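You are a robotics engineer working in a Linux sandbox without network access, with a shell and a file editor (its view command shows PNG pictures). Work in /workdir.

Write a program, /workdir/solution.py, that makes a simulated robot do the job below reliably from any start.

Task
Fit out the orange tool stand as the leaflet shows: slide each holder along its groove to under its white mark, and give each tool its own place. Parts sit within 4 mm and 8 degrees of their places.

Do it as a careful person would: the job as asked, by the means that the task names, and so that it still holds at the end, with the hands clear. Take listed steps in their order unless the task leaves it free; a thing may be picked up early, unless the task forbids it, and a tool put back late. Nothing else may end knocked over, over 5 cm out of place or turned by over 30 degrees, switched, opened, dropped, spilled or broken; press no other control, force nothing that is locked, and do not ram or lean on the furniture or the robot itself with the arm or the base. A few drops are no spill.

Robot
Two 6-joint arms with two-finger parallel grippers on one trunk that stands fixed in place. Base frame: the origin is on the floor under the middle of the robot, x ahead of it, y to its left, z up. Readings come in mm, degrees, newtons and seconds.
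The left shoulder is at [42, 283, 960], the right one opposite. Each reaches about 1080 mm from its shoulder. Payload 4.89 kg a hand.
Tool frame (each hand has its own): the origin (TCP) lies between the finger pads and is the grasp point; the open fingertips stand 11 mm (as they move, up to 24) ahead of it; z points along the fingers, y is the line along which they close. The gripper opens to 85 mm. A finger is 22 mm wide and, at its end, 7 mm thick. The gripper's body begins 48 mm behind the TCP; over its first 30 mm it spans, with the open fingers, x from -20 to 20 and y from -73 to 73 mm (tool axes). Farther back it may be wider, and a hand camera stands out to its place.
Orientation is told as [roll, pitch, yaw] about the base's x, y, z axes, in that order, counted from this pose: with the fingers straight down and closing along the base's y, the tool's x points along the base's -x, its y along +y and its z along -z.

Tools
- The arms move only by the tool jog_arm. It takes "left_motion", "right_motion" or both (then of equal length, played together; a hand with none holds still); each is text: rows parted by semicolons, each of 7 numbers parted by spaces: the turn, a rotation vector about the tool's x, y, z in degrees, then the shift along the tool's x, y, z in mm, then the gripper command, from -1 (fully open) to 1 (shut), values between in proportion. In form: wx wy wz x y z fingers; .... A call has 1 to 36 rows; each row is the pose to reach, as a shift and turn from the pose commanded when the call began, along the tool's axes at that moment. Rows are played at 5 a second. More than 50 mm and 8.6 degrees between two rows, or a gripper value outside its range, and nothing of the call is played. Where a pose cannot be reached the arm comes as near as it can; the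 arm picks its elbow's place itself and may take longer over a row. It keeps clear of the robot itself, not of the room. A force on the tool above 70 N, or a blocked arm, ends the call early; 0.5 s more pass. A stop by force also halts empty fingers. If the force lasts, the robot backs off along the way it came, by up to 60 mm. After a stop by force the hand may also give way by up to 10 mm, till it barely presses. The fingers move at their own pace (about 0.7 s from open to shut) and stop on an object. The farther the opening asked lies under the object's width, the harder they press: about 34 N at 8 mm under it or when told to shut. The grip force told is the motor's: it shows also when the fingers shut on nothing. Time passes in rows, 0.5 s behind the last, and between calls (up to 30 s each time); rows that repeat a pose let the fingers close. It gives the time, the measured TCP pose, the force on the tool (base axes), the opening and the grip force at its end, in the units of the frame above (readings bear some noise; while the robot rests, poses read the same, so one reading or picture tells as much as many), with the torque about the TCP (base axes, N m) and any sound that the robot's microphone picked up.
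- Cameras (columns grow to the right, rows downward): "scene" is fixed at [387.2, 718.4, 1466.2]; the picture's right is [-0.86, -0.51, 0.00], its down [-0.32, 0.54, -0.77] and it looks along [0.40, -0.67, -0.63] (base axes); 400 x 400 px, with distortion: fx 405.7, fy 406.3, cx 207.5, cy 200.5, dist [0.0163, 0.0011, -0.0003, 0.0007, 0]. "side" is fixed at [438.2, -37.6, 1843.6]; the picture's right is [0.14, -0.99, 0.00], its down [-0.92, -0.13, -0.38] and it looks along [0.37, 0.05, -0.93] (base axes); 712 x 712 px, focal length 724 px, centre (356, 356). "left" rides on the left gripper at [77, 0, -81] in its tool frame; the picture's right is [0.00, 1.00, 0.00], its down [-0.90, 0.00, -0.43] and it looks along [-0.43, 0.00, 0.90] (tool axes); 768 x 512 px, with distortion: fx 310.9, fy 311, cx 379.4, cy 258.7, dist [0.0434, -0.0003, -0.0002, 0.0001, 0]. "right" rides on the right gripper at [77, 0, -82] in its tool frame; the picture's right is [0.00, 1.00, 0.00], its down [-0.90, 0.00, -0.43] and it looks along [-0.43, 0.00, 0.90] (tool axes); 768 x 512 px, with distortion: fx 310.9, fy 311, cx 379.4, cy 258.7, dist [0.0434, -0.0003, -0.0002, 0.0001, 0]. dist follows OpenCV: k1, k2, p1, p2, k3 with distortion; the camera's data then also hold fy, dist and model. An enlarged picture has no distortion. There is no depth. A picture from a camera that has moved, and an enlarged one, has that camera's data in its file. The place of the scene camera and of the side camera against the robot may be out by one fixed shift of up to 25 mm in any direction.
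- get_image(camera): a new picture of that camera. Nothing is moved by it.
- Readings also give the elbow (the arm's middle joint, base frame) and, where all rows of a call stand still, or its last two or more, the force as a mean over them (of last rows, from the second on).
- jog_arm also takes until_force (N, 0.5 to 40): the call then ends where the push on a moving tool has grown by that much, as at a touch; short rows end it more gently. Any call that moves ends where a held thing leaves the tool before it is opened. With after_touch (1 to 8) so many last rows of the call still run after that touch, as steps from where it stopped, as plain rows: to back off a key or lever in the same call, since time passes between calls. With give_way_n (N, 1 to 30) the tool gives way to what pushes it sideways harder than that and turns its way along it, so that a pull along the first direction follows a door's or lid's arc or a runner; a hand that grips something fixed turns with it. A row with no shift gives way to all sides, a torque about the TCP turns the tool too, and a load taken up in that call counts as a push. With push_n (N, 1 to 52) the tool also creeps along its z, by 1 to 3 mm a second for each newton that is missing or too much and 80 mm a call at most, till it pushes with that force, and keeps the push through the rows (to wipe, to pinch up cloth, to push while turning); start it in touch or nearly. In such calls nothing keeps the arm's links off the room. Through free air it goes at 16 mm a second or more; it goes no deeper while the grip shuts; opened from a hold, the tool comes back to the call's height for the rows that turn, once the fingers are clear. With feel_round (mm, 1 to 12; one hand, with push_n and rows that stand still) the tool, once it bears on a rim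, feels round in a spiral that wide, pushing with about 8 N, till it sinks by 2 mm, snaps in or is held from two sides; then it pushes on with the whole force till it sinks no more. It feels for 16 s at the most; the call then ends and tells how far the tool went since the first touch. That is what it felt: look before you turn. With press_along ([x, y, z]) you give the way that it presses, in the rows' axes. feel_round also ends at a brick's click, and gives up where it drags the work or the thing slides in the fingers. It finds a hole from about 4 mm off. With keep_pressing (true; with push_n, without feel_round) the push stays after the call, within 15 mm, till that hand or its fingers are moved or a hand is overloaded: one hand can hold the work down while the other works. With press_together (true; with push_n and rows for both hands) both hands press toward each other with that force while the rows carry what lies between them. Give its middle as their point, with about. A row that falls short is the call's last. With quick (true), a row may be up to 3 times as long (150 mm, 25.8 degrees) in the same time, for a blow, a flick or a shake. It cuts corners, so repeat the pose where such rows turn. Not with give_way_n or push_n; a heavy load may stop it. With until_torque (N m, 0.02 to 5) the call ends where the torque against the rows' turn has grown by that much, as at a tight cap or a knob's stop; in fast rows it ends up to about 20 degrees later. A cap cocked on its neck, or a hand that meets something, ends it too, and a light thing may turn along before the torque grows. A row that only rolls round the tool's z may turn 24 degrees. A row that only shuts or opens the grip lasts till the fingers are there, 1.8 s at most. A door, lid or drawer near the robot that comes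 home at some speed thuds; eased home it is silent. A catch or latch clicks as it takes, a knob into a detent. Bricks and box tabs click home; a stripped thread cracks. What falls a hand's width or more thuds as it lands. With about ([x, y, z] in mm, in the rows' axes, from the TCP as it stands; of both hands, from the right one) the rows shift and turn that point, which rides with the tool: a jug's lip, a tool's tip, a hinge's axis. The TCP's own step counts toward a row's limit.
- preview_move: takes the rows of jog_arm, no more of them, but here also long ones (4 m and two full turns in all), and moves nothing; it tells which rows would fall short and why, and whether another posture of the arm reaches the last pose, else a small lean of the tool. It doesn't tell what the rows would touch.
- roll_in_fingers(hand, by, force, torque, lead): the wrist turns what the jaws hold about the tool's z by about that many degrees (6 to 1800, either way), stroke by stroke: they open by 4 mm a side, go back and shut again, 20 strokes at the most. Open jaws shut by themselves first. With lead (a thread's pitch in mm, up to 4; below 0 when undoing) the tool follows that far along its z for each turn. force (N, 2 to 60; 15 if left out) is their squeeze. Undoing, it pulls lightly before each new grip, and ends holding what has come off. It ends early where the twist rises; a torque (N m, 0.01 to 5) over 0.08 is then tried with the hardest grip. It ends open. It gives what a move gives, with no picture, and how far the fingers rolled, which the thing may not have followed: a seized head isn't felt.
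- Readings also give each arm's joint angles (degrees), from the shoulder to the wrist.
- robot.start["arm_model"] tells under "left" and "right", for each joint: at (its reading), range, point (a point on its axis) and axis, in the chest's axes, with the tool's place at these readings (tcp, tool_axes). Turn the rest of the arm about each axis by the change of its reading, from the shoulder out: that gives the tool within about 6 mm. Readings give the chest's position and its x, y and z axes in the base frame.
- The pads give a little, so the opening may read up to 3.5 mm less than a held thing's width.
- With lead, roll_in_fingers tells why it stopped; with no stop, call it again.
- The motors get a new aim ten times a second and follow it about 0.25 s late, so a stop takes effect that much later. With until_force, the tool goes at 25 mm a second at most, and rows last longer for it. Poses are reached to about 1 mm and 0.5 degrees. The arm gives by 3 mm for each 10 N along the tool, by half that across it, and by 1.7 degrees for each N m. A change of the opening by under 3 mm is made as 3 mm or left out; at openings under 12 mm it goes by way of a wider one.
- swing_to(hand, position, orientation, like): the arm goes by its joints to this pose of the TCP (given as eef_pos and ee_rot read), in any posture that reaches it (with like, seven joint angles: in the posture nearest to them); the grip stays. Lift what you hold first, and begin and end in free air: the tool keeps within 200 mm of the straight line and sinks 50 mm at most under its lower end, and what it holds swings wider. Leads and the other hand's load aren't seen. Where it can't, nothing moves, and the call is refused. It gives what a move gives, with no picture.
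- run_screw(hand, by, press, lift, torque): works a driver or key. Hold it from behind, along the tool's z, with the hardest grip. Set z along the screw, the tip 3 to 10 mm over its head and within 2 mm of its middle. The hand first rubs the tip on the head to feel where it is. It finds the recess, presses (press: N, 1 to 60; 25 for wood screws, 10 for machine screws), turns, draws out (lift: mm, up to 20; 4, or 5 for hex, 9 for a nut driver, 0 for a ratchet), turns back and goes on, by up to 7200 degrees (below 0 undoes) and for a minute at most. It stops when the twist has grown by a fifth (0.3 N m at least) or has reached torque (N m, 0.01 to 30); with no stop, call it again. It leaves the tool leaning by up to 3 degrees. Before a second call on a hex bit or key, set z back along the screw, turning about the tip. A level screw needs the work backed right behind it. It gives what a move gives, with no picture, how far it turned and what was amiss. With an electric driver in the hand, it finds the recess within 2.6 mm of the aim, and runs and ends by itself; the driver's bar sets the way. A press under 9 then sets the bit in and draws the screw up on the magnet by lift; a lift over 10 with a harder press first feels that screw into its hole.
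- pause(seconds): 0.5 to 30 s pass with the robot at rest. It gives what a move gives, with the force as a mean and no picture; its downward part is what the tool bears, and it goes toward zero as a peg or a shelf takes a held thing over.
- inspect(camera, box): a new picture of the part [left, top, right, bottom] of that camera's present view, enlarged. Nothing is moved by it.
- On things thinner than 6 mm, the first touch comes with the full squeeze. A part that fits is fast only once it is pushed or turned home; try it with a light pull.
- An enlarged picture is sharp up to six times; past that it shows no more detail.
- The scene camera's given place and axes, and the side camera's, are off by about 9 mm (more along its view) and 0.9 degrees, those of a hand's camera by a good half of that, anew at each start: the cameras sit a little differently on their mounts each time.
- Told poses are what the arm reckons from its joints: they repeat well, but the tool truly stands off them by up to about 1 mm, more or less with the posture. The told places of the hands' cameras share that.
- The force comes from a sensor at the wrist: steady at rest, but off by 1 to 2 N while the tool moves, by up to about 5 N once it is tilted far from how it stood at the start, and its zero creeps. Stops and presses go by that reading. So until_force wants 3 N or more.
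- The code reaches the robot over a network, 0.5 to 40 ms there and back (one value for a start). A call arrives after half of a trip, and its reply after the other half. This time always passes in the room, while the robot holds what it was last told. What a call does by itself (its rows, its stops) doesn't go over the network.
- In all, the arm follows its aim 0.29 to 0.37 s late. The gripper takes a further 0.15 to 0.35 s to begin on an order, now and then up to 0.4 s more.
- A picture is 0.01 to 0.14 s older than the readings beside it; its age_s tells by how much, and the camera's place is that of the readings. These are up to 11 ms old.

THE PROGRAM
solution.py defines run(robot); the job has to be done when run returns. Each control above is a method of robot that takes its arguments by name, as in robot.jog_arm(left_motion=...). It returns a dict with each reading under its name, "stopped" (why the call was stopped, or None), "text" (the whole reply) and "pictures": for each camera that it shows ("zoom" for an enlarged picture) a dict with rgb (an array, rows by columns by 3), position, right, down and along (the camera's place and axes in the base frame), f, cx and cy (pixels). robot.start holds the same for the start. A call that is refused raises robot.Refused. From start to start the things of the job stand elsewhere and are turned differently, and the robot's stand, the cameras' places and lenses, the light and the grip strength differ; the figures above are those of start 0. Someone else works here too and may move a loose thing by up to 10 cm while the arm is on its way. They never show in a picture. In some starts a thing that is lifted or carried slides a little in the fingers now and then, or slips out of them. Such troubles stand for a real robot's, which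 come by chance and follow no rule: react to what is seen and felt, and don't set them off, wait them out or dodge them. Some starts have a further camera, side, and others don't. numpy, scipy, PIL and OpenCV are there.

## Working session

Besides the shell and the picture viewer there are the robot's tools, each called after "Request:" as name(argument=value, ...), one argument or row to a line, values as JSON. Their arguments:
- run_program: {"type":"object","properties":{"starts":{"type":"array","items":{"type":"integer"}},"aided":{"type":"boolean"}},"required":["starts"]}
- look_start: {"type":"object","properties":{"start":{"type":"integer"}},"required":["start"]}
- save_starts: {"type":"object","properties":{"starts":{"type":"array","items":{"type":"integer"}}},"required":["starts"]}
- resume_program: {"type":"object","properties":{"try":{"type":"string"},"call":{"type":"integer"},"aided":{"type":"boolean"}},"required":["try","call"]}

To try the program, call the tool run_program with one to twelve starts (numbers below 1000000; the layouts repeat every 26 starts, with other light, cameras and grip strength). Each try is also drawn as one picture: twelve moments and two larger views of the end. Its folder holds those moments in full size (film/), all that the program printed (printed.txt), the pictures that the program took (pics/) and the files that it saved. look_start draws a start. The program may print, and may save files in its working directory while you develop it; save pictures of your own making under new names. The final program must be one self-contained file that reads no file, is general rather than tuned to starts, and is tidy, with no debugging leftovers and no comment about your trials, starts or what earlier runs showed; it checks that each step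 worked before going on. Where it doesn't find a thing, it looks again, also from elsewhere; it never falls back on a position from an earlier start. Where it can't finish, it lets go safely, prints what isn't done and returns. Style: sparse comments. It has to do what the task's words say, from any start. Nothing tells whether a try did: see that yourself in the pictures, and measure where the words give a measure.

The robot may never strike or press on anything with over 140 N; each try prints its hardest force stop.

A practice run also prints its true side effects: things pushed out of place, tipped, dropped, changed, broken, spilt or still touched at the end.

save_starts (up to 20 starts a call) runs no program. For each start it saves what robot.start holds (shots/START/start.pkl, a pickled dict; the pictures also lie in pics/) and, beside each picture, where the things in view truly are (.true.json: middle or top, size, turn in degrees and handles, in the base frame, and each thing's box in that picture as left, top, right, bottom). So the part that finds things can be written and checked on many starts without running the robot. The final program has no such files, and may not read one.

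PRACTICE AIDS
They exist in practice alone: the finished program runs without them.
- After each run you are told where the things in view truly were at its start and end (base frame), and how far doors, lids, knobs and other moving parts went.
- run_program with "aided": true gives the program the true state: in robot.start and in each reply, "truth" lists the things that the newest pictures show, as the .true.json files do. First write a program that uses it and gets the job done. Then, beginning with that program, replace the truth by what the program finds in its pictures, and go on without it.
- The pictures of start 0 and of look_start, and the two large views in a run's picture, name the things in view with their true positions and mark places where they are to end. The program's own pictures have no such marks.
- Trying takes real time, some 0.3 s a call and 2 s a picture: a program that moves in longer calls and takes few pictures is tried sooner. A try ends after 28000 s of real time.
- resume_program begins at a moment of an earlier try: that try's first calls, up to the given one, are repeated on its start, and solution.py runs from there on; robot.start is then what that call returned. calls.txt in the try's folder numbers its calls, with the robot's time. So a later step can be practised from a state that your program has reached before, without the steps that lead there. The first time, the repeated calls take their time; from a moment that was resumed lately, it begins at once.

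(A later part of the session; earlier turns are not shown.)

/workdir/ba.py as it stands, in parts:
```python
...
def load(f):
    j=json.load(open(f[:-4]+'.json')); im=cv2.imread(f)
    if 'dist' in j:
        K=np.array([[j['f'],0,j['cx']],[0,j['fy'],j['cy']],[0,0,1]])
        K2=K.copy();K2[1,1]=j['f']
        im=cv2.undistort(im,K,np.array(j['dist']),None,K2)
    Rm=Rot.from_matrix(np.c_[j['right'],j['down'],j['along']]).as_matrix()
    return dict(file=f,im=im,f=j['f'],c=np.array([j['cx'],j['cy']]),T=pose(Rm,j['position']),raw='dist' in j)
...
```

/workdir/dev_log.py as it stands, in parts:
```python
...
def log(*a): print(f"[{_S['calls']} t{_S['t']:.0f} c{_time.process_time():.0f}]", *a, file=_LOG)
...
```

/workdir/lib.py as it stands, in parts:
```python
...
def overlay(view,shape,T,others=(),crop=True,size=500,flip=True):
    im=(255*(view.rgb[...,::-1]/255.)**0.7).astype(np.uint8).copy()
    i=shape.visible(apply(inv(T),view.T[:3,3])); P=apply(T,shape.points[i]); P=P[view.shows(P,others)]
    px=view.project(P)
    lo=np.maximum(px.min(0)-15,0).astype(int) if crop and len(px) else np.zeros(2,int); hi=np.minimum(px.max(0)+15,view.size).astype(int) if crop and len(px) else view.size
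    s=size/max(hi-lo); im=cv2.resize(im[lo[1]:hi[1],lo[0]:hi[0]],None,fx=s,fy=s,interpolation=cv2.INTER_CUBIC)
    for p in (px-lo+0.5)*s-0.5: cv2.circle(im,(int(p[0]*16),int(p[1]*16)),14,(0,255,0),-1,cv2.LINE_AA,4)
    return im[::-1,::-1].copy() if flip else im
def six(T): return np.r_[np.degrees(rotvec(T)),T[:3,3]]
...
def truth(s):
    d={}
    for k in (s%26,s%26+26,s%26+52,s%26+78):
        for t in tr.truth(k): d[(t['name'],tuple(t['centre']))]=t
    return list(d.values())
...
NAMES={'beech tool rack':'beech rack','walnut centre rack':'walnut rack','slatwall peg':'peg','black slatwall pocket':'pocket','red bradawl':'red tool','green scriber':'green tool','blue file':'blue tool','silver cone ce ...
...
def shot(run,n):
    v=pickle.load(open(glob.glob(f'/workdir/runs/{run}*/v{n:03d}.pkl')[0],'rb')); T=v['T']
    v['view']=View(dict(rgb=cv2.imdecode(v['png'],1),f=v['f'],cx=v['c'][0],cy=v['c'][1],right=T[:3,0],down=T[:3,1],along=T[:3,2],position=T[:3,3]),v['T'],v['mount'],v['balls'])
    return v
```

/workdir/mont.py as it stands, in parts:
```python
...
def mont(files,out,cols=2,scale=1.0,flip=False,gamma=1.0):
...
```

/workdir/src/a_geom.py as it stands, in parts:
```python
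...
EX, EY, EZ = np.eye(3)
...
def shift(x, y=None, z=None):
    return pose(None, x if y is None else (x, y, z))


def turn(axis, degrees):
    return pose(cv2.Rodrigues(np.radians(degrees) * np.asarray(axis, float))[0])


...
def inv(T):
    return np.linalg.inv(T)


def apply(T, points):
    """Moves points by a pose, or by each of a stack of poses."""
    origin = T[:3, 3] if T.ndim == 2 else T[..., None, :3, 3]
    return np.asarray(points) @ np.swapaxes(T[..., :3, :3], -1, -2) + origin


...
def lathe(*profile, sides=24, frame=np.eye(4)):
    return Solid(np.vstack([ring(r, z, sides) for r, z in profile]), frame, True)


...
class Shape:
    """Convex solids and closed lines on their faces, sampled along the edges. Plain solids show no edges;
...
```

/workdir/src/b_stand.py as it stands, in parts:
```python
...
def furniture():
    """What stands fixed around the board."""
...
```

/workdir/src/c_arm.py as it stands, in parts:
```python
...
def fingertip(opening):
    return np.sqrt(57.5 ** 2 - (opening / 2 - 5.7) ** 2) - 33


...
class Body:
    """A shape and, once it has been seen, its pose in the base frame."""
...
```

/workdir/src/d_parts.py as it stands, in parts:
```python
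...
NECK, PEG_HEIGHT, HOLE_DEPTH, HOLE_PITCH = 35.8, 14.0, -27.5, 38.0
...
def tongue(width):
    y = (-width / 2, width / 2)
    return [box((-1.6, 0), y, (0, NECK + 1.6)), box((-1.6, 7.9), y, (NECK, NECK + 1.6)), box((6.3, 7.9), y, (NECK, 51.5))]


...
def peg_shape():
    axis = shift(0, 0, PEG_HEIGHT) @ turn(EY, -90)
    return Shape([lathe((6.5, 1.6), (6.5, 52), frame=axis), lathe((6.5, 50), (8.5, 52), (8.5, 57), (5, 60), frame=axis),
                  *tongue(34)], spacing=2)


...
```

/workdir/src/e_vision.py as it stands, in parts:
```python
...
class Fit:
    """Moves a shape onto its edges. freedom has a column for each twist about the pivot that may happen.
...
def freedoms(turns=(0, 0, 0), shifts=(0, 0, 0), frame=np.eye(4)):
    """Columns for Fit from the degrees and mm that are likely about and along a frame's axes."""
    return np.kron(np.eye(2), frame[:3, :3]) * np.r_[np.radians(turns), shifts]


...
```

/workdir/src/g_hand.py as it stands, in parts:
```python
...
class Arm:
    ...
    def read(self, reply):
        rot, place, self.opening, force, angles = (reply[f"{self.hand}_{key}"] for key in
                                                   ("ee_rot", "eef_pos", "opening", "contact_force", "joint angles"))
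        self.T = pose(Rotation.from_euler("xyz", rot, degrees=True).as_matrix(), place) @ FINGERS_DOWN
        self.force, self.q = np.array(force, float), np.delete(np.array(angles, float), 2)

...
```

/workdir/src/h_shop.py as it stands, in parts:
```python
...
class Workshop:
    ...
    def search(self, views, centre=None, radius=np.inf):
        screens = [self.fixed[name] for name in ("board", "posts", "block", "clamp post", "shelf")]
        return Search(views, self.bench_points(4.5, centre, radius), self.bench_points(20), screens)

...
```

```bash
cd /workdir; for s in 0 2 3 4 6 8; do echo; echo == $s; awk '/ DO /{printf "\n%s%s:",$5,$6} / TRY /{printf " T%s(%s)",$5,$NF} / FEEL /{printf "F%.0f/%.0fs",$5,$7} /! do/{printf " !"}' runs/014_start$s/log.txt | grep T0; done
```

```text
== 0
pocket: T0(0.0)F62/13s T1(-1.0)F45/11s T2(-0.7)F73/10s
walnutrack: T0(0.2)F73/25s T1(0.3)F46/12s T2(0.5)F2/17s !
walnutrack: T0(0.1)F52/10s T1(0.1)F45/11s T2(0.1)F71/14s !
innerpeg: T0(0.6)F38/11s T1(5.0) T2(5.4) !

== 2
walnutrack: T0(-0.3)F53/9s T1(1.2)F47/12s T2(1.6)F7/17s !
beechrack: T0(0.2)F50/10s T1(0.2)F46/14s T2(-0.3)F71/20s !

== 3
pocket: T0(-0.3)F53/14s T1(-0.2)F45/11s T2(-0.3)F79/14s !
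walnutrack: T0(1.6)F53/12s T1(1.9)F68/14s T2(2.0)F72/10s
beechrack: T0(1.4)F55/12s T1(1.7)F50/13s T2(1.1)F76/16s
innerpeg: T0(-0.6)F49/11s T1(1.5)F35/10s T2(4.5) !
outerpeg: T0(-0.5)F53/11s T1(-0.3)F45/10s T2(1.8)F27/6s !

== 4
pocket: T0(-1.2)F50/9s T1(-1.0)F45/11s T2(-1.1)F75/9s
walnutrack: T0(7.9) T1(0.9)F28/10s T2(2.4)F71/8s
beechrack: T0(-0.4)F53/11s T1(-0.2)F45/11s T2(-0.3)F72/15s !
innerpeg: T0(-0.1)F52/11s T1(0.4)F46/10s T2(-0.4)F76/12s
outerpeg: T0(-1.0)F51/11s T1(1.2)F21/14s T2(4.7) !

== 6
pocket: T0(-0.5)F48/10s T1(-0.9)F45/10s T2(-1.0)F66/12s
walnutrack: T0(6.5) T1(-0.2)F45/9s T2(0.0)F0/17s !
beechrack: T0(-1.1)F50/11s T1(-0.5)F43/12s T2(-1.4)F68/14s
innerpeg: T0(-0.8)F49/11s T1(0.8)F48/13s T2(4.6) !
outerpeg: T0(-1.0)F48/9s T1(1.2)F46/12s T2(2.0)F11/3s !

== 8
pocket: T0(-0.6)F47/10s T1(-0.6)F46/12s T2(-0.7)F69/10s
walnutrack: T0(0.2)F48/12s T1(0.5)F46/12s T2(0.0)F71/12s
beechrack: T0(-0.4)F50/10s T1(-0.8)F45/11s T2(-0.8)F70/16s
innerpeg: T0(-0.9)F48/11s T1(-0.6)F44/10s T2(-0.4)F6/4s !
outerpeg: T0(-0.7)F51/11s T1(0.9)F10/10s T2(-3.5)F21/5s
```

```bash
cd /workdir; grep -B7 -h "! take the fingers missed" runs/014_start[026]/log.txt | grep "take \|confirm\|jog" | grep -v "! "| cut -c1-135 | head -30
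```

```text
[269 t611 c56]  take beech rack left cost 1.2 w 44.0 z [ 0.1   0.24 -0.97] x [-0.36 -0.9  -0.26]
[271 t618 c57]   confirm beech rack [0.25 0.23 0.02 0.32 0.25 0.07]
[274 t624 c57]    jog l 6 F [-0.4  0.8 -0.3] op 58.1 None
[275 t626 c59]  take beech rack left cost 1.2 w 44.0 z [ 0.09  0.25 -0.96] x [0.36 0.9  0.26]
[278 t635 c59]   confirm beech rack [ 0.05  0.03 -0.03  0.01 -0.66  0.25]
[281 t640 c59]    jog l 6 F [-0.8  0.8 -0.7] op 58.1 None
[233 t570 c117]  take inner peg left cost 3.6 w 13 z [ 0.55  0.19 -0.81] x [0.77 0.26 0.58]
[236 t579 c117]   confirm inner peg [ 0.07  0.46  0.6   0.73 -0.02 -0.51]
[239 t585 c117]    jog l 6 F [-0.6 -0.6 -0.4] op 26.7 None
[240 t587 c117]  take inner peg left cost 4.0 w 13 z [ 0.54  0.19 -0.82] x [-0.77 -0.27 -0.58]
[243 t594 c118]   confirm inner peg [-0.02 -1.6  -0.1   1.81 -0.01  1.45]
[246 t600 c118]    jog l 6 F [-1.4 -0.7 -0.7] op 27.3 None
[247 t602 c118]  take outer peg left cost 2.8 w 13 z [ 0.75  0.17 -0.63] x [0.62 0.14 0.77]
[250 t609 c118]   confirm outer peg [ 0.18 -0.48  0.8  -0.35  1.15  1.2 ]
[253 t614 c118]    jog l 6 F [-1.3 -0.7 -0.6] op 26.7 None
[254 t616 c119]  take outer peg left cost 3.3 w 13 z [ 0.57  0.14 -0.81] x [-0.79 -0.19 -0.59]
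[257 t624 c119]   confirm outer peg [-0.22 -0.8  -0.64  0.9   0.02  0.41]
[260 t630 c119]    jog l 6 F [-1.1 -0.7 -0.2] op 26.7 None
[120 t282 c49]    jog r 3 F [-1.7 -0.3 -0.4] op 44.0 stopped in row 15 (right hand): the force on the tool changed by as mu
[122 t284 c49]  take walnut rack left cost 1.8 w 44.0 z [-0.15 -0.48 -0.87] x [ 0.25  0.83 -0.5 ]
[125 t294 c49]   confirm walnut rack [-0.08  0.07  0.16 -0.29 -1.13 -0.3 ]
[129 t300 c49]    jog l 6 F [ 0.4 -2.4 -0.2] op 58.3 None
```

```bash
cd /workdir; python3 - <<'E'
exec(open('/workdir/lib.py').read())
ims=[]
for f in sorted(glob.glob('runs/014_start4/ins_*.pkl')):
    r=pickle.load(open(f,'rb')); 
    if r['name'] in ('walnut rack','inner peg'):
        for k in (1,2):
            s=shot('014_start4',r['pic']+k); v=s['view']; print(r['name'],v.rgb.shape,v.f)
            im=overlay(v,SHAPES['peg' if 'peg' in r['name'] else r['name']],s['T']@s['hold'],crop=False,size=640); ims.append(im)
mont(ims,'/tmp/m.png',2)
E
```

```text
walnut rack (512, 768, 3) 633.2
walnut rack (512, 768, 3) 1254.6
inner peg (512, 768, 3) 631.8
inner peg (512, 768, 3) 1260.9
```

View /tmp/m.png

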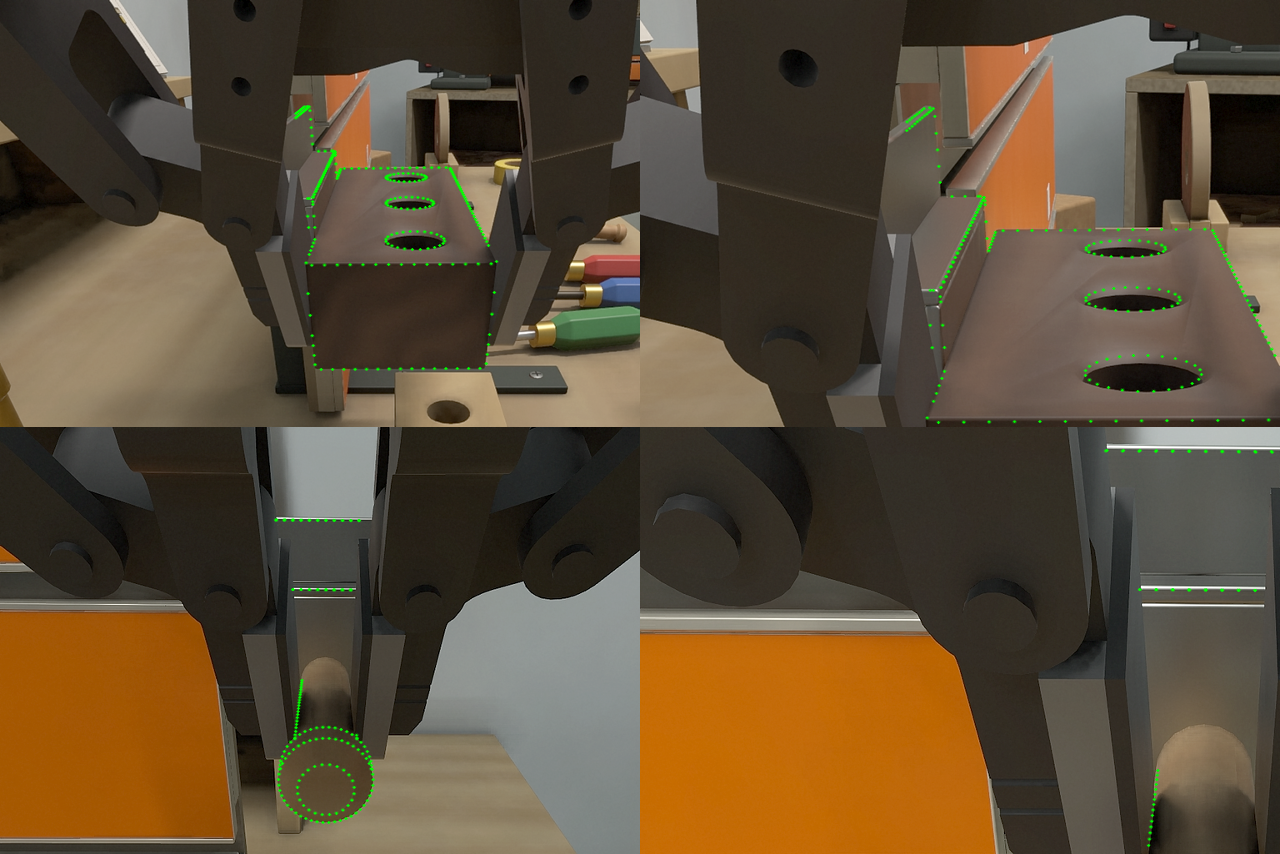

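```bash
cd /workdir; grep -A2 "take inner peg\|take outer peg" runs/013_start0/log.txt | grep look; python3 - <<'E'
exec(open('/workdir/lib.py').read())
print([t for t in truth(0) if 'peg' in t['name']][0])
ims=[]
for n,name in ((16,'inner peg'),(17,'inner peg'),(112,'inner peg'),(122,'outer peg')):
    s=shot('013',n); v=s['view']; T=s['parts'][name][0]
    f=Fit([v],SHAPES['peg'],T,freedoms((3,3,3),(3,3,3)))
    print(six(inv(T)@f.T),f.agreement)
    ims.append(overlay(v,SHAPES['peg'],f.T,size=560))
mont(ims,'/tmp/m.png',2)
E
```

```text
[48 t121 c31]    look 16 l
[58 t147 c34]    look 17 r
[664 t1152 c105]    look 112 r
[792 t1329 c108]    look 118 r
[853 t1422 c109]    look 122 r
{'name': 'slatwall peg', 'centre': [663.0, 14.0, 763.0], 'size': [34.0, 70.0, 52.0], 'yaw': -104.0, 'tilt': 6, 'foot_top_z': [734.0, 792.0], 'box': [244, 225, 274, 271]}
[ 0.2   1.49  0.59 -1.25 -0.25  1.67] 0.7148930114119789
[ 0.93 -0.55  0.3  -0.01  0.52  2.84] 0.6490130299769493
[-0.6  -1.35 -0.73 -0.7  -0.11  3.7 ] 0.7520752683800171
[-0.07 -1.6   0.44 -0.71 -0.07  2.22] 0.726185280539622
```

View /tmp/m.png

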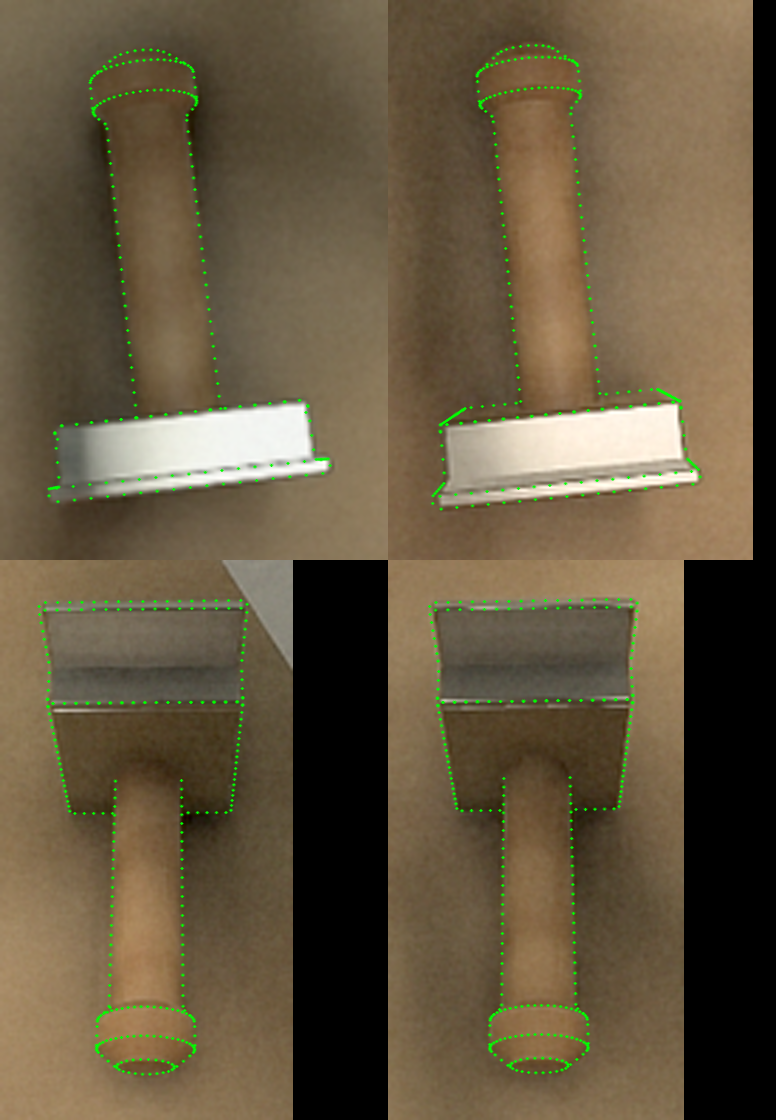

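```bash
cd /workdir; cat > t13.py <<'E'
exec(open('/workdir/lib.py').read())
import re
seen=set()
for t in truth(0):
    n=NAMES.get(t['name'])
    if n and n not in seen: seen.add(n); print(n,t['size'],SHAPES[n].high-SHAPES[n].low)
def pre(run,pat):
    L=open(f'runs/{run}/log.txt').read().split('\n'); out=[]
    for i,l in enumerate(L):
        m=re.search(r' take (.*) (left|right) cost',l)
        if m and re.search(pat,m[1]) and 'look' in L[i+1] and 'confirm' in ' '.join(L[i+2:i+6]): out.append((int(L[i+1].split()[-2]),m[1]))
    return out
S=[(shot(r,n),name) for r in ['013_start0']+[f'014_start{s}' for s in (0,2,3,4,6,8)] for n,name in pre(r,'peg')]
S=[(s,n) for s,n in S if s['parts'][n][0][2,2]>0.98]
axis = shift(0, 0, PEG_HEIGHT) @ turn(EY, -90)
for e in (0,1,1.6,2,2.5):
    sh=Shape([lathe((6.5, 1.6), (6.5, 52+e), frame=axis), lathe((6.5, 50+e), (8.5, 52+e), (8.5, 57+e), (5, 60+e), frame=axis),*tongue(34)], spacing=2)
    R=[]
    for s,n in S:
        f=Fit([s['view']],sh,s['parts'][n][0],freedoms((3,3,3),(3,3,3))); T=inv(s['board'])@f.T
        R.append([apply(T,(0,0,0))[2],apply(T,(-57-e,0,14))[2]-8.5,f.agreement])
    R=np.array(R); print(e,len(R),np.median(R,0),R.std(0))
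E
python3 t13.py
```

```text
beech rack [112.0, 54.0, 52.0] [ 53.5 112.   51.5]
walnut rack [112.0, 54.0, 52.0] [ 53.5 112.   51.5]
peg [34.0, 70.0, 52.0] [67.9 34.  51.5]
pocket [62.0, 52.0, 52.0] [51.5 62.  51.5]
red tool [22.0, 25.0, 134.0] [ 24.6  21.3 134. ]
green tool [22.0, 25.0, 149.0] [ 24.6  21.3 149. ]
blue tool [22.0, 25.0, 159.0] [ 24.6  21.3 159. ]
silver centre [24.0, 24.0, 80.0] [24. 24. 80.]
black centre [22.0, 22.0, 79.0] [21.8 21.8 79. ]
gold centre [25.0, 25.0, 75.0] [24.8 24.8 75. ]
disc [100.0, 95.0, 12.0] [100. 100.  12.]
tape [76.0, 72.0, 24.0] [76. 76. 24.]
cork block [50.0, 28.0, 66.0] [28. 50. 66.]
0 21 [2.85 1.5  0.75] [1.62 1.62 0.05]
1 21 [1.44 0.45 0.79] [1.19 1.17 0.04]
1.6 21 [0.52 0.07 0.79] [1.07 0.94 0.05]
2 21 [ 0.13 -0.32  0.8 ] [1.17 1.03 0.03]
2.5 21 [-0.6  -1.02  0.8 ] [1.27 1.18 0.03]
```

```bash
cd /workdir; for s in 0 6 3 8; do echo == $s; awk '/ DO /{p=($6=="peg")} p' runs/014_start$s/log.txt | grep "DO\|TRY\|FEEL\|hold\|take .* cost\|! do\|check \|jog . 12\|None F" | cut -d']' -f2- | sed 's/| t:.*//; s/stopped in row \([0-9]*\) ([a-z ]*)/stop \1/' | cut -c1-100 | head -27; done
```

```text
== 0
 DO inner peg
  take inner peg right cost 3.6 w 13 z [-0.1   0.02 -1.  ] x [ 0.98 -0.16 -0.1 ]
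   hold [-1.16  0.4  -0.47  0.37 -0.14  0.23] 1 0.79 best 0.79/107
   hold [-0.41 -0.32 -0.13 -0.14 -0.13  0.27] 1 0.81 best 0.81/103
   TRY 0 [0. 0. 0.] progress 0.6
    jog r None F [ 0.2 -0.4  0.1] op 12.9 stop 1: it sank and bears again, or is held fro
   FEEL 37.6 dt 11.0 F [ 0.2 -0.4  0.1] at [-0.68  0.    0.25] stop 1: it sank and bears again, or i
    jog r 12 F [-0.3  0.1 -0.4] op 12.9 None
   WINDOW inner peg [-0.76 -1.56  0.18 -2.22] centre [-1.16  0.   -1.02] F [-0.9  1.3 -0.6  3.2]
   hold [-2.14 -0.89  1.18  0.51 -1.24 -0.14] 1 0.77 best 0.77/102
   TRY 1 [-3.47  0.   -1.97] progress 5.0
    jog r 12 F [ 0.4 -4.8 -1.7] op 12.9 None
   hold [-4.1  -1.35  0.58  0.72 -1.61 -0.6 ] 1 0.73 best 0.73/106
   TRY 2 [-2.99  0.    0.68] progress 5.4
    jog r 12 F [ 0.9 -4.9 -0.9] op 12.9 None
    jog r 12 F [ 0.7 -0.6 -0.5] op 2.3 stop 5: the held thing left the tool; the comma
   ! do the inner peg left the fingers
 DO inner peg
   ! do the inner peg is not to be found
 DO outer peg
   ! do the inner peg is not to be found
 DO outer peg
   ! do the inner peg is not to be found
== 6
 DO inner peg
  take inner peg right cost 3.6 w 13 z [ 0.1  0.  -1. ] x [-0.99 -0.02 -0.1 ]
   hold [-1.49 -0.73 -0.78  3.34 -0.22 -2.67] 1 0.83 best 0.83/99
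   hold [ 0.13 -0.03  0.72 -0.01 -0.33  0.04] 1 0.86 best 0.86/96
   TRY 0 [0. 0. 0.] progress -0.8
   FEEL 49.1 dt 10.7 F [ 1.3 -0.3 -0.5] at [-2.    0.    0.79] None 
    jog r 12 F [ 0.3  0.9 -0.2] op 12.8 None
   WINDOW inner peg [-1.11 -2.11  2.1  -0.7 ] centre [-1.61  0.    0.7 ] F [-1.   0.3 -0.4  1.2]
   hold [-0.59 -0.07 -0.25 -0.06 -0.02 -0.09] 1 0.84 best 0.84/100
   TRY 1 [-3.98  0.    1.5 ] progress 0.8
   FEEL 48.1 dt 13.0 F [ 1.6 -0.6 -0.6] at [-2.1   0.    0.89] None 
    jog r 12 F [-0.2  0.4 -0.8] op 12.8 None
   hold [-1.59 -0.26  0.92  0.18 -0.9  -1.07] 1 0.83 best 0.83/105
   TRY 2 [-1.49  0.    3.2 ] progress 4.6
    jog r 12 F [ 0.3 -3.7 -1. ] op 12.8 None
    jog r 12 F [-1.3 -1.5 -1.7] op 12.8 stop 8: the force on the tool changed by as muc
    jog r 12 F [ 0.8 -2.8 -3.5] op 12.8 stop 3: the force on the tool changed by as muc
    jog r 12 F [-1.2 -2.5 -2.3] op 12.8 stop 3: the force on the tool changed by as muc
    jog r 12 F [-0.7 -2.7 -2.4] op 12.8 stop 3: the force on the tool changed by as muc
    jog r 12 F [-1.5 -0.9 -2.7] op 12.8 stop 3: the force on the tool changed by as muc
    jog r 12 F [-0.1 -1.6 -3.8] op 12.8 stop 3: the force on the tool changed by as muc
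    jog r 12 F [-2.3 -1.2 -1.5] op 12.8 stop 3: the force on the tool changed by as muc
    jog r 12 F [-2.4 -0.1  0.1] op 12.8 stop 3: the force on the tool changed by as muc
  check inner peg [  -0.03 -132.27    4.5 ] [132.35   5.23] 0.48/147
    jog r 12 F [ 0.1  0.8 -0.6] op 0.0 None
    jog r 12 F [ 1.   0.9 -0.5] op 0.0 None
   ! check the inner peg is not on the stand
== 3
 DO inner peg
  take inner peg right cost 3.7 w 13 z [ 0.35 -0.02 -0.94] x [-0.93  0.06 -0.35]
   ! do the inner peg has moved
 DO inner peg
  take inner peg right cost 3.6 w 13 z [ 0.37 -0.05 -0.93] x [-0.92  0.12 -0.37]
   hold [ 0.42  2.05 -0.37 -0.07  0.31 -1.19] 1 0.80 best 0.80/108
   hold [ 0.32  0.05  0.44  0.   -0.17 -0.01] 1 0.81 best 0.81/107
   TRY 0 [0. 0. 0.] progress -0.6
   FEEL 48.9 dt 10.7 F [-0.1 -0.5 -1.5] at [-2.87  0.01  1.63] None 
    jog r 12 F [-0.1  0.9 -0.5] op 12.8 None
   WINDOW inner peg [-1.63 -4.93  4.62  0.02] centre [-3.28  0.    2.32] F [-0.3  0.2 -2.4  0.9]
   hold [-0.34  4.31  0.27 -1.61 -0.01  1.25] 1 0.85 best 0.85/100
   TRY 1 [-4.03  0.   -0.06] progress 1.5
    jog r None F [ 0.1 -0.1  0.3] op 12.8 stop 1: it sank and bears again, or is held fro
   FEEL 35.1 dt 9.7 F [ 0.1 -0.1  0.3] at [-4.16  0.01  3.23] stop 1: it sank and bears again, or is
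    jog r 12 F [-0.2  0.3 -0.2] op 12.8 None
   hold [-3.14  3.57  1.02 -1.04 -0.92  1.32] 1 0.79 best 0.79/98
   TRY 2 [-2.55  0.    4.71] progress 4.5
    jog r 12 F [-1.2  0.  -1.8] op 12.8 None
    jog r 12 F [-5.9 -5.6 -1.9] op 12.8 None
    jog r 12 F [-6.5 -6.  -1.8] op 12.8 None
  check inner peg [-3.63 -1.02  2.06] [4.29 0.63] 0.78/162
   ! do the inner peg is 4 mm and 1 degrees off its place
 DO outer peg
  take outer peg right cost 3.6 w 13 z [ 0.34  0.1  -0.94] x [-0.9  -0.25 -0.35]
   hold [ 0.21  1.32 -0.42  0.09  0.22 -0.28] 1 0.79 best 0.79/107
   hold [ 0.29  0.12  0.23  0.02 -0.05 -0.01] 1 0.80 best 0.80/101
== 8
 DO inner peg
  take inner peg right cost 3.4 w 13 z [ 0.09  0.04 -1.  ] x [-0.91 -0.41 -0.1 ]
   hold [-0.11  0.46  0.79  0.52 -0.42  0.52] 1 0.83 best 0.83/107
   hold [-0.47  0.17 -0.09  0.06 -0.1  -0.12] 1 0.85 best 0.85/106
   TRY 0 [0. 0. 0.] progress -0.9
   FEEL 48.2 dt 10.8 F [-0.6 -0.2  0.6] at [-2.54  0.    2.  ] None 
    jog r 12 F [-0.6 -0.2 -0.1] op 12.8 None
   WINDOW inner peg [-1.67 -2.47  5.03  2.03] centre [-2.07  0.    3.53] F [-1.2  0.2 -1.6  0.6]
   hold [ 0.32  1.92  0.15 -0.73  0.06  0.82] 1 0.87 best 0.87/105
   TRY 1 [-4.17  0.    2.17] progress -0.6
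   FEEL 44.3 dt 9.9 F [-0.8 -0.5  0.6] at [-3.14  0.    2.8 ] None 
    jog r 12 F [-0.5 -0.1 -0.5] op 12.8 None
   hold [-0.2   2.15  0.39 -0.81 -0.16  1.17] 1 0.82 best 0.82/99
   TRY 2 [-0.14  0.    1.94] progress -0.4
    jog r None F [-1.   0.1  0.4] op 2.3 stop 1: the held thing left the tool; the comma
   FEEL 5.7 dt 4.5 F [-1.   0.1  0.4] at [-2.56  0.    2.03] stop 1: the held thing left the tool; t
    jog r 12 F [-0.7 -0.3  0.3] op 2.3 None
   ! do the inner peg left the fingers
 DO inner peg
   ! do the inner peg is not to be found
 DO outer peg
  take outer peg right cost 3.1 w 13 z [ 0.09  0.03 -1.  ] x [-0.95 -0.31 -0.1 ]
   hold [-0.6   0.41 -0.33  0.26 -0.14 -0.16] 1 0.85 best 0.85/99
   hold [-0.2   0.12  0.73 -0.   -0.35  0.02] 1 0.85 best 0.85/102
   TRY 0 [0. 0. 0.] progress -0.7
   FEEL 50.7 dt 10.9 F [-0.3 -0.6  0. ] at [-2.03  0.    1.46] None 
    jog r 12 F [-0.1  0.   0. ] op 12.8 None
```

```bash
cd /workdir; python3 - <<'E'
s=open('src/d_parts.py').read()
a='lathe((6.5, 1.6), (6.5, 52), frame=axis), lathe((6.5, 50), (8.5, 52), (8.5, 57), (5, 60), frame=axis)'
assert a in s
open('src/d_parts.py','w').write(s.replace(a,'lathe((6.5, 1.6), (6.5, 54), frame=axis), lathe((6.5, 52), (8.5, 54), (8.5, 59), (5, 61.8), frame=axis)'))
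E
cat > t14.py <<'E'
exec(open('/workdir/lib.py').read())
import re,collections
F=furniture(); out=collections.defaultdict(list)
for f in sorted(glob.glob('runs/014_*/ins_*.pkl')):
    r=pickle.load(open(f,'rb')); run=f.split('/')[1]
    L=open(f'runs/{run}/log.txt').read(); L=L[L.index(f"look {r['pic']} "):]
    L=L[:L.index('TRY 1')]; m=re.search(r'FEEL (\S+) .* at \[(.*?)\]',L)
    if 'centre' not in r: continue
    at=np.array(m[2].split(),float) if m else np.zeros(3)
    c=np.array([(r['ends'][0]+r['ends'][1])/2,0,(r['ends'][2]+r['ends'][3])/2])
    S=[shot(run,r['pic']+k) for k in range(3)]; s=S[0]; kind='peg' if 'peg' in r['name'] else r['name']; sh=SHAPES[kind]
    hold0=S[1]['hold']; tool=s['T']; pads=apply(inv(hold0),(fingertip(s['opening'])-12)*EZ)
    tip=(3,-r['side']*dict(peg=17,pocket=25).get(kind,35),NECK+3); row=[]
    for V in ([0],[0,1],[1,2]):
        ft=Fit([S[k]['view'] for k in V],sh,tool@hold0,freedoms((1.5,6,1.5),(4,.7,4),tool),[Body('b',F['board'],s['board'])],(2.5,1,.5,.3),pads)
        d=apply(ft.T,tip)-apply(tool@hold0,tip)
        row+=list(((c+at)/2+d)[[0,2]])+[six(inv(s['board'])@ft.T)[1]]
    out[kind].append(list(c[[0,2]])+list(at[[0,2]])+row)
for k,v in out.items():
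    v=np.array(v); print(k,len(v)); print('  med',np.median(v,0)); print('  std',v.std(0))
E
python3 t14.py
```

```text
pocket 5
  med [ 1.04  0.07  0.59 -0.07  0.84  0.16  0.46  0.71  0.32  0.48  0.45  0.24  0.48]
  std [0.48 0.65 0.42 0.35 0.45 0.38 1.37 0.51 0.49 1.07 0.52 0.5  1.14]
walnut rack 7
  med [-0.2   0.47  0.    0.   -0.13  0.3  -0.17 -0.05  0.27 -0.18  0.04  0.36 -0.22]
  std [0.86 1.88 1.16 1.33 0.98 1.55 0.3  0.98 1.53 0.23 0.97 1.5  0.23]
peg 7
  med [-2.61  1.04 -2.32  0.79 -0.43  0.26  0.73 -0.73  0.48  0.5  -0.99  0.61  0.57]
  std [0.74 0.99 0.67 0.49 0.73 1.01 0.53 0.88 1.26 0.67 0.96 1.25 0.88]
beech rack 5
  med [-0.51  1.25 -0.51  0.69 -0.36  0.95  0.13 -0.4   1.33 -0.01 -0.33  1.14  0.09]
  std [0.59 0.71 0.7  0.98 0.64 0.79 0.39 0.63 0.82 0.34 0.63 0.82 0.38]
```

```bash
cd /workdir; cat > lg.sh <<'E'
#!/bin/bash
# lg.sh run from to [exclude]
awk -v a=$2 -v b=$3 '{n=substr($1,2)+0; if($1~/^\[/ && n>=a && n<=b) print}' runs/$1/log.txt | grep -v "${4:-zzzz}" | grep -v "   ! take\|   ! confirm\|jog . 6 F.*None" | sed 's/| t:.*//; s/stopped in row \([0-9]*\) ([a-z ]*): the force.*/stop \1/; s/stopped in row \([0-9]*\) ([a-z ]*)/stop \1/; s/ t[0-9]* c[0-9]*\]//; s/  */ /g; s/\[ /[/g' | cut -c1-140
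E
chmod +x lg.sh; ./lg.sh 014_start2 26 34; echo; ./lg.sh 014_start2 200 233 "look\|progress"; echo; ./lg.sh 014_start3 108 132 "look\|progress"; echo;  ./lg.sh 014_start4 28 44; echo; ./lg.sh 014_start6 30 46
```

```text
[26 look 11 r
[28 look 12 r
[28 find red tool 0.58
[28 find green tool 0.67
[28 find blue tool 0.64
[28 find tape 0.71
[28 find disc 0.50
[28 find gold centre 0.55
[28 find walnut rack 0.64
[28 find pocket 0.51
[28 find beech rack 0.66
[28 find cork block 0.65
[28 find black centre 0.51
[28 find silver centre 0.51
[28 find inner peg 0.60
[28 find inner peg 0.57
[28 survey [-0. -0. 0.15 878.15 100.5 739.05] [-0.33 -0.17 -0.04 -5.52 2.54 0.24] [-0.23 0.33 -0.22 -0.55 -0.67 -4.1 ] 
[28 DO pocket
[28 take pocket right cost 0.4 w 62.0 z [0.23 0.67 -0.71] x [-0.23 -0.67 -0.71]
[30 look 13 r
[30 find pocket 0.34
[30 ! do the pocket has moved
[30 DO pocket
[30 take pocket right cost 2.4 w 62.0 z [0.27 -0.27 -0.92] x [0.49 -0.78 0.38]
[32 look 14 r
[32 find pocket 0.71
[32 ! do the pocket has moved
[32 DO walnut rack
[32 take walnut rack left cost 1.8 w 44.0 z [0.14 -0.69 -0.71] x [0.14 -0.69 0.71]

[200 jog l 12 F [-0.1 -0.5 -1.6] op 44.0 None
[201 jog l 12 F [0.3 0.1 -1.5] op 44.0 None
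[205 sight board [0.46 -0.34 0.3 ] [0.01 0.04 -0.17] 0.50/86
[205 check beech rack [0.27 50.89 -0.32] [50.89 0.35] 0.90/174
[205 push beech rack [0.14 -50.89 0. ]
[209 jog l 12 F [-2.4 0.6 -1.5] op 0.0 None
[211 pushed left [0.86 -0.51 0. ] [0.51 0.86 -0.01]
[213 sight board [-0.8 -0.06 0.86] [-0.04 0.07 -0.4 ] 0.65/495
[213 check beech rack [-0.16 -3.42 0.51] [3.47 1.87] 0.54/107
[213 push beech rack [-0.01 3.42 -0. ]
[217 jog l 12 F [-2.3 -1.6 -0.7] op 0.0 None
[219 pushed left [0.84 0.49 -0.23] [0.48 -0.87 -0.12]
[221 sight board [-0.44 0. 0.75] [0.09 -0.13 0.08] 0.47/528
[221 check beech rack [0.9 -4.13 -0.51] [4.25 0.31] 0.78/151
[221 push beech rack [-0.01 4.13 -0. ]
[224 jog l 12 F [-1.7 -2.3 -0.5] op 0.0 None
[226 pushed left [0.84 0.49 -0.23] [0.47 -0.87 -0.12]
[228 sight board [-0.56 -0.16 0.72] [0.09 -0.15 0.1 ] 0.48/528
[228 check beech rack [0.83 -4.08 -0.44] [4.19 0.33] 0.78/151
[228 push beech rack [-0.01 4.08 -0. ]
[231 jog l 12 F [-2.2 -1.2 -0.6] op 0.0 None
[233 pushed left [0.84 0.49 -0.23] [0.47 -0.87 -0.12]
[233 ! do the beech rack is 4 mm and 0 degrees off its place
[233 DO inner peg
[233 take inner peg left cost 3.6 w 13 z [0.55 0.19 -0.81] x [0.77 0.26 0.58]

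[108 jog r 12 F [0. 0. 0.1] op 61.9 None
[112 sight board [0.35 0.08 0.66] [-0.09 -0. -0.01] 0.48/271
[112 check pocket [-5.52 2.25 6.07] [8.51 4.85] 0.39/166
[112 push pocket [-0. -2.25 -0. ]
[116 jog r 12 F [0.3 0.1 0.3] op 0.0 None
[118 pushed right [0.45 -0.77 -0.45] [0.55 0.64 -0.54]
[119 sight board [0. 0. 0.] [0. -0. -0.] 0.40/303
[119 check pocket [-7.22 2.25 4.93] [9.02 5.25] 0.35/70
[119 push pocket [-0. -2.25 -0. ]
[124 jog r 12 F [-0.2 0.5 -0.4] op 0.0 None
[126 pushed right [0.44 -0.5 -0.75] [-0.25 -0.87 0.44]
[127 sight board [-0.92 0.94 0.31] [0.14 -0.03 0.14] 0.49/233
[130 sight board [-0.71 0.11 -0.48] [-0.01 -0.07 0.06] 0.41/518
[130 check pocket [-10.17 -1.44 6.4 ] [12.1 4.53] 0.42/215
[130 ! do the pocket is 12 mm and 5 degrees off its place
[130 DO pocket
[132 sight board [0. 0. 0.] [0. -0. -0.] 0.35/574
[132 check pocket [-11.55 -3.5 10.81] [16.2 6.55] 0.38/203
[132 push pocket [0.01 3.5 0. ]

[29 look 12 r
[29 find red tool 0.65
[29 find green tool 0.65
[29 find blue tool 0.73
[29 find tape 0.70
[29 find disc 0.58
[29 find gold centre 0.59
[29 find walnut rack 0.65
[29 find pocket 0.73
[29 find beech rack 0.69
[29 find cork block 0.74
[29 find black centre 0.69
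[29 find silver centre 0.56
[29 find inner peg 0.62
[29 find inner peg 0.61
[29 survey [0. -0.01 -0.03 928.75 99.34 739.74] [-0.19 0.32 0.1 2.67 1.74 -13.27] [0.01 -0.39 0.03 -0.67 0.34 9.39] 
[29 DO pocket
[29 take pocket right cost 1.9 w 62.0 z [0.39 0.06 -0.92] x [-0.92 0.04 -0.38]
[32 look 13 r
[32 find pocket 0.22
[32 ! do the pocket is gone
[32 DO pocket
[32 seek pocket
[34 look 14 r
[37 look 15 r
[37 find pocket 0.73
[37 found pocket [1030.17 -186.22 766. ] [0.01 0. 174.84 83.8 -283.91 0.5 ]
[37 take pocket right cost 1.5 w 62.0 z [0.41 0.02 -0.91] x [0.91 -0.11 0.4 ]
[41 look 16 r
[41 find pocket 0.71
[41 confirm pocket [0.14 -0.15 0.2 0.03 0.23 -0.28]

[32 look 13 l
[34 look 14 l
[34 find silver centre 0.35
[34 survey [0. -0.01 -0.09 878.92 -0.76 739.65] [-0.27 0.6 0.15 -4.11 6.91 -0.84] [0.01 0.07 -0.85 0.46 -2.64 -1.71] 
[34 DO pocket
[34 take tape right cost 0.7 w 76 z [-0. -0. -1.] x [0.4 -0.92 0. ]
[37 look 15 r
[37 find tape 0.62
[37 confirm tape [0.68 0.34 0.24 -0.11 0.47 -0.19]
[44 held 75.9 [0.4 -0.7 -1.1]
[44 set_down
[45 look 16 r
[45 hold [-0.33 -0.11 0.19 -0.76 -0.06 -0.44] 1 0.80 best 0.80/159
[46 jog r None F [0.1 -0.7 -0.2] op 65.1 stop 5: the held thing left the tool; the comma
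[46 ! set_down the tape left the fingers
[46 ! do the tape left the fingers
[46 DO pocket
[46 seek tape
```

```bash
cd /workdir; python3 - <<'E'
exec(open('/workdir/lib.py').read())
ims=[]
for r,n in (('014_start2',13),('014_start2',14),('014_start4',13)):
    s=shot(r,n); ims.append(overlay(s['view'],SHAPES['pocket'],s['parts']['pocket'][0],crop=False,size=600)); print(apply(s['parts']['pocket'][0],SHAPES['pocket'].middle), six(s['parts']['pocket'][0])[:3])
mont(ims,'/tmp/m.png',2)
E
```

```text
[ 903.28 -182.9   765.99] [  -0.     -0.   -108.79]
[ 824.14 -119.41  762.64] [  0.     0.   118.95]
[1030.65 -185.89  764.75] [  0.     0.   174.99]
```

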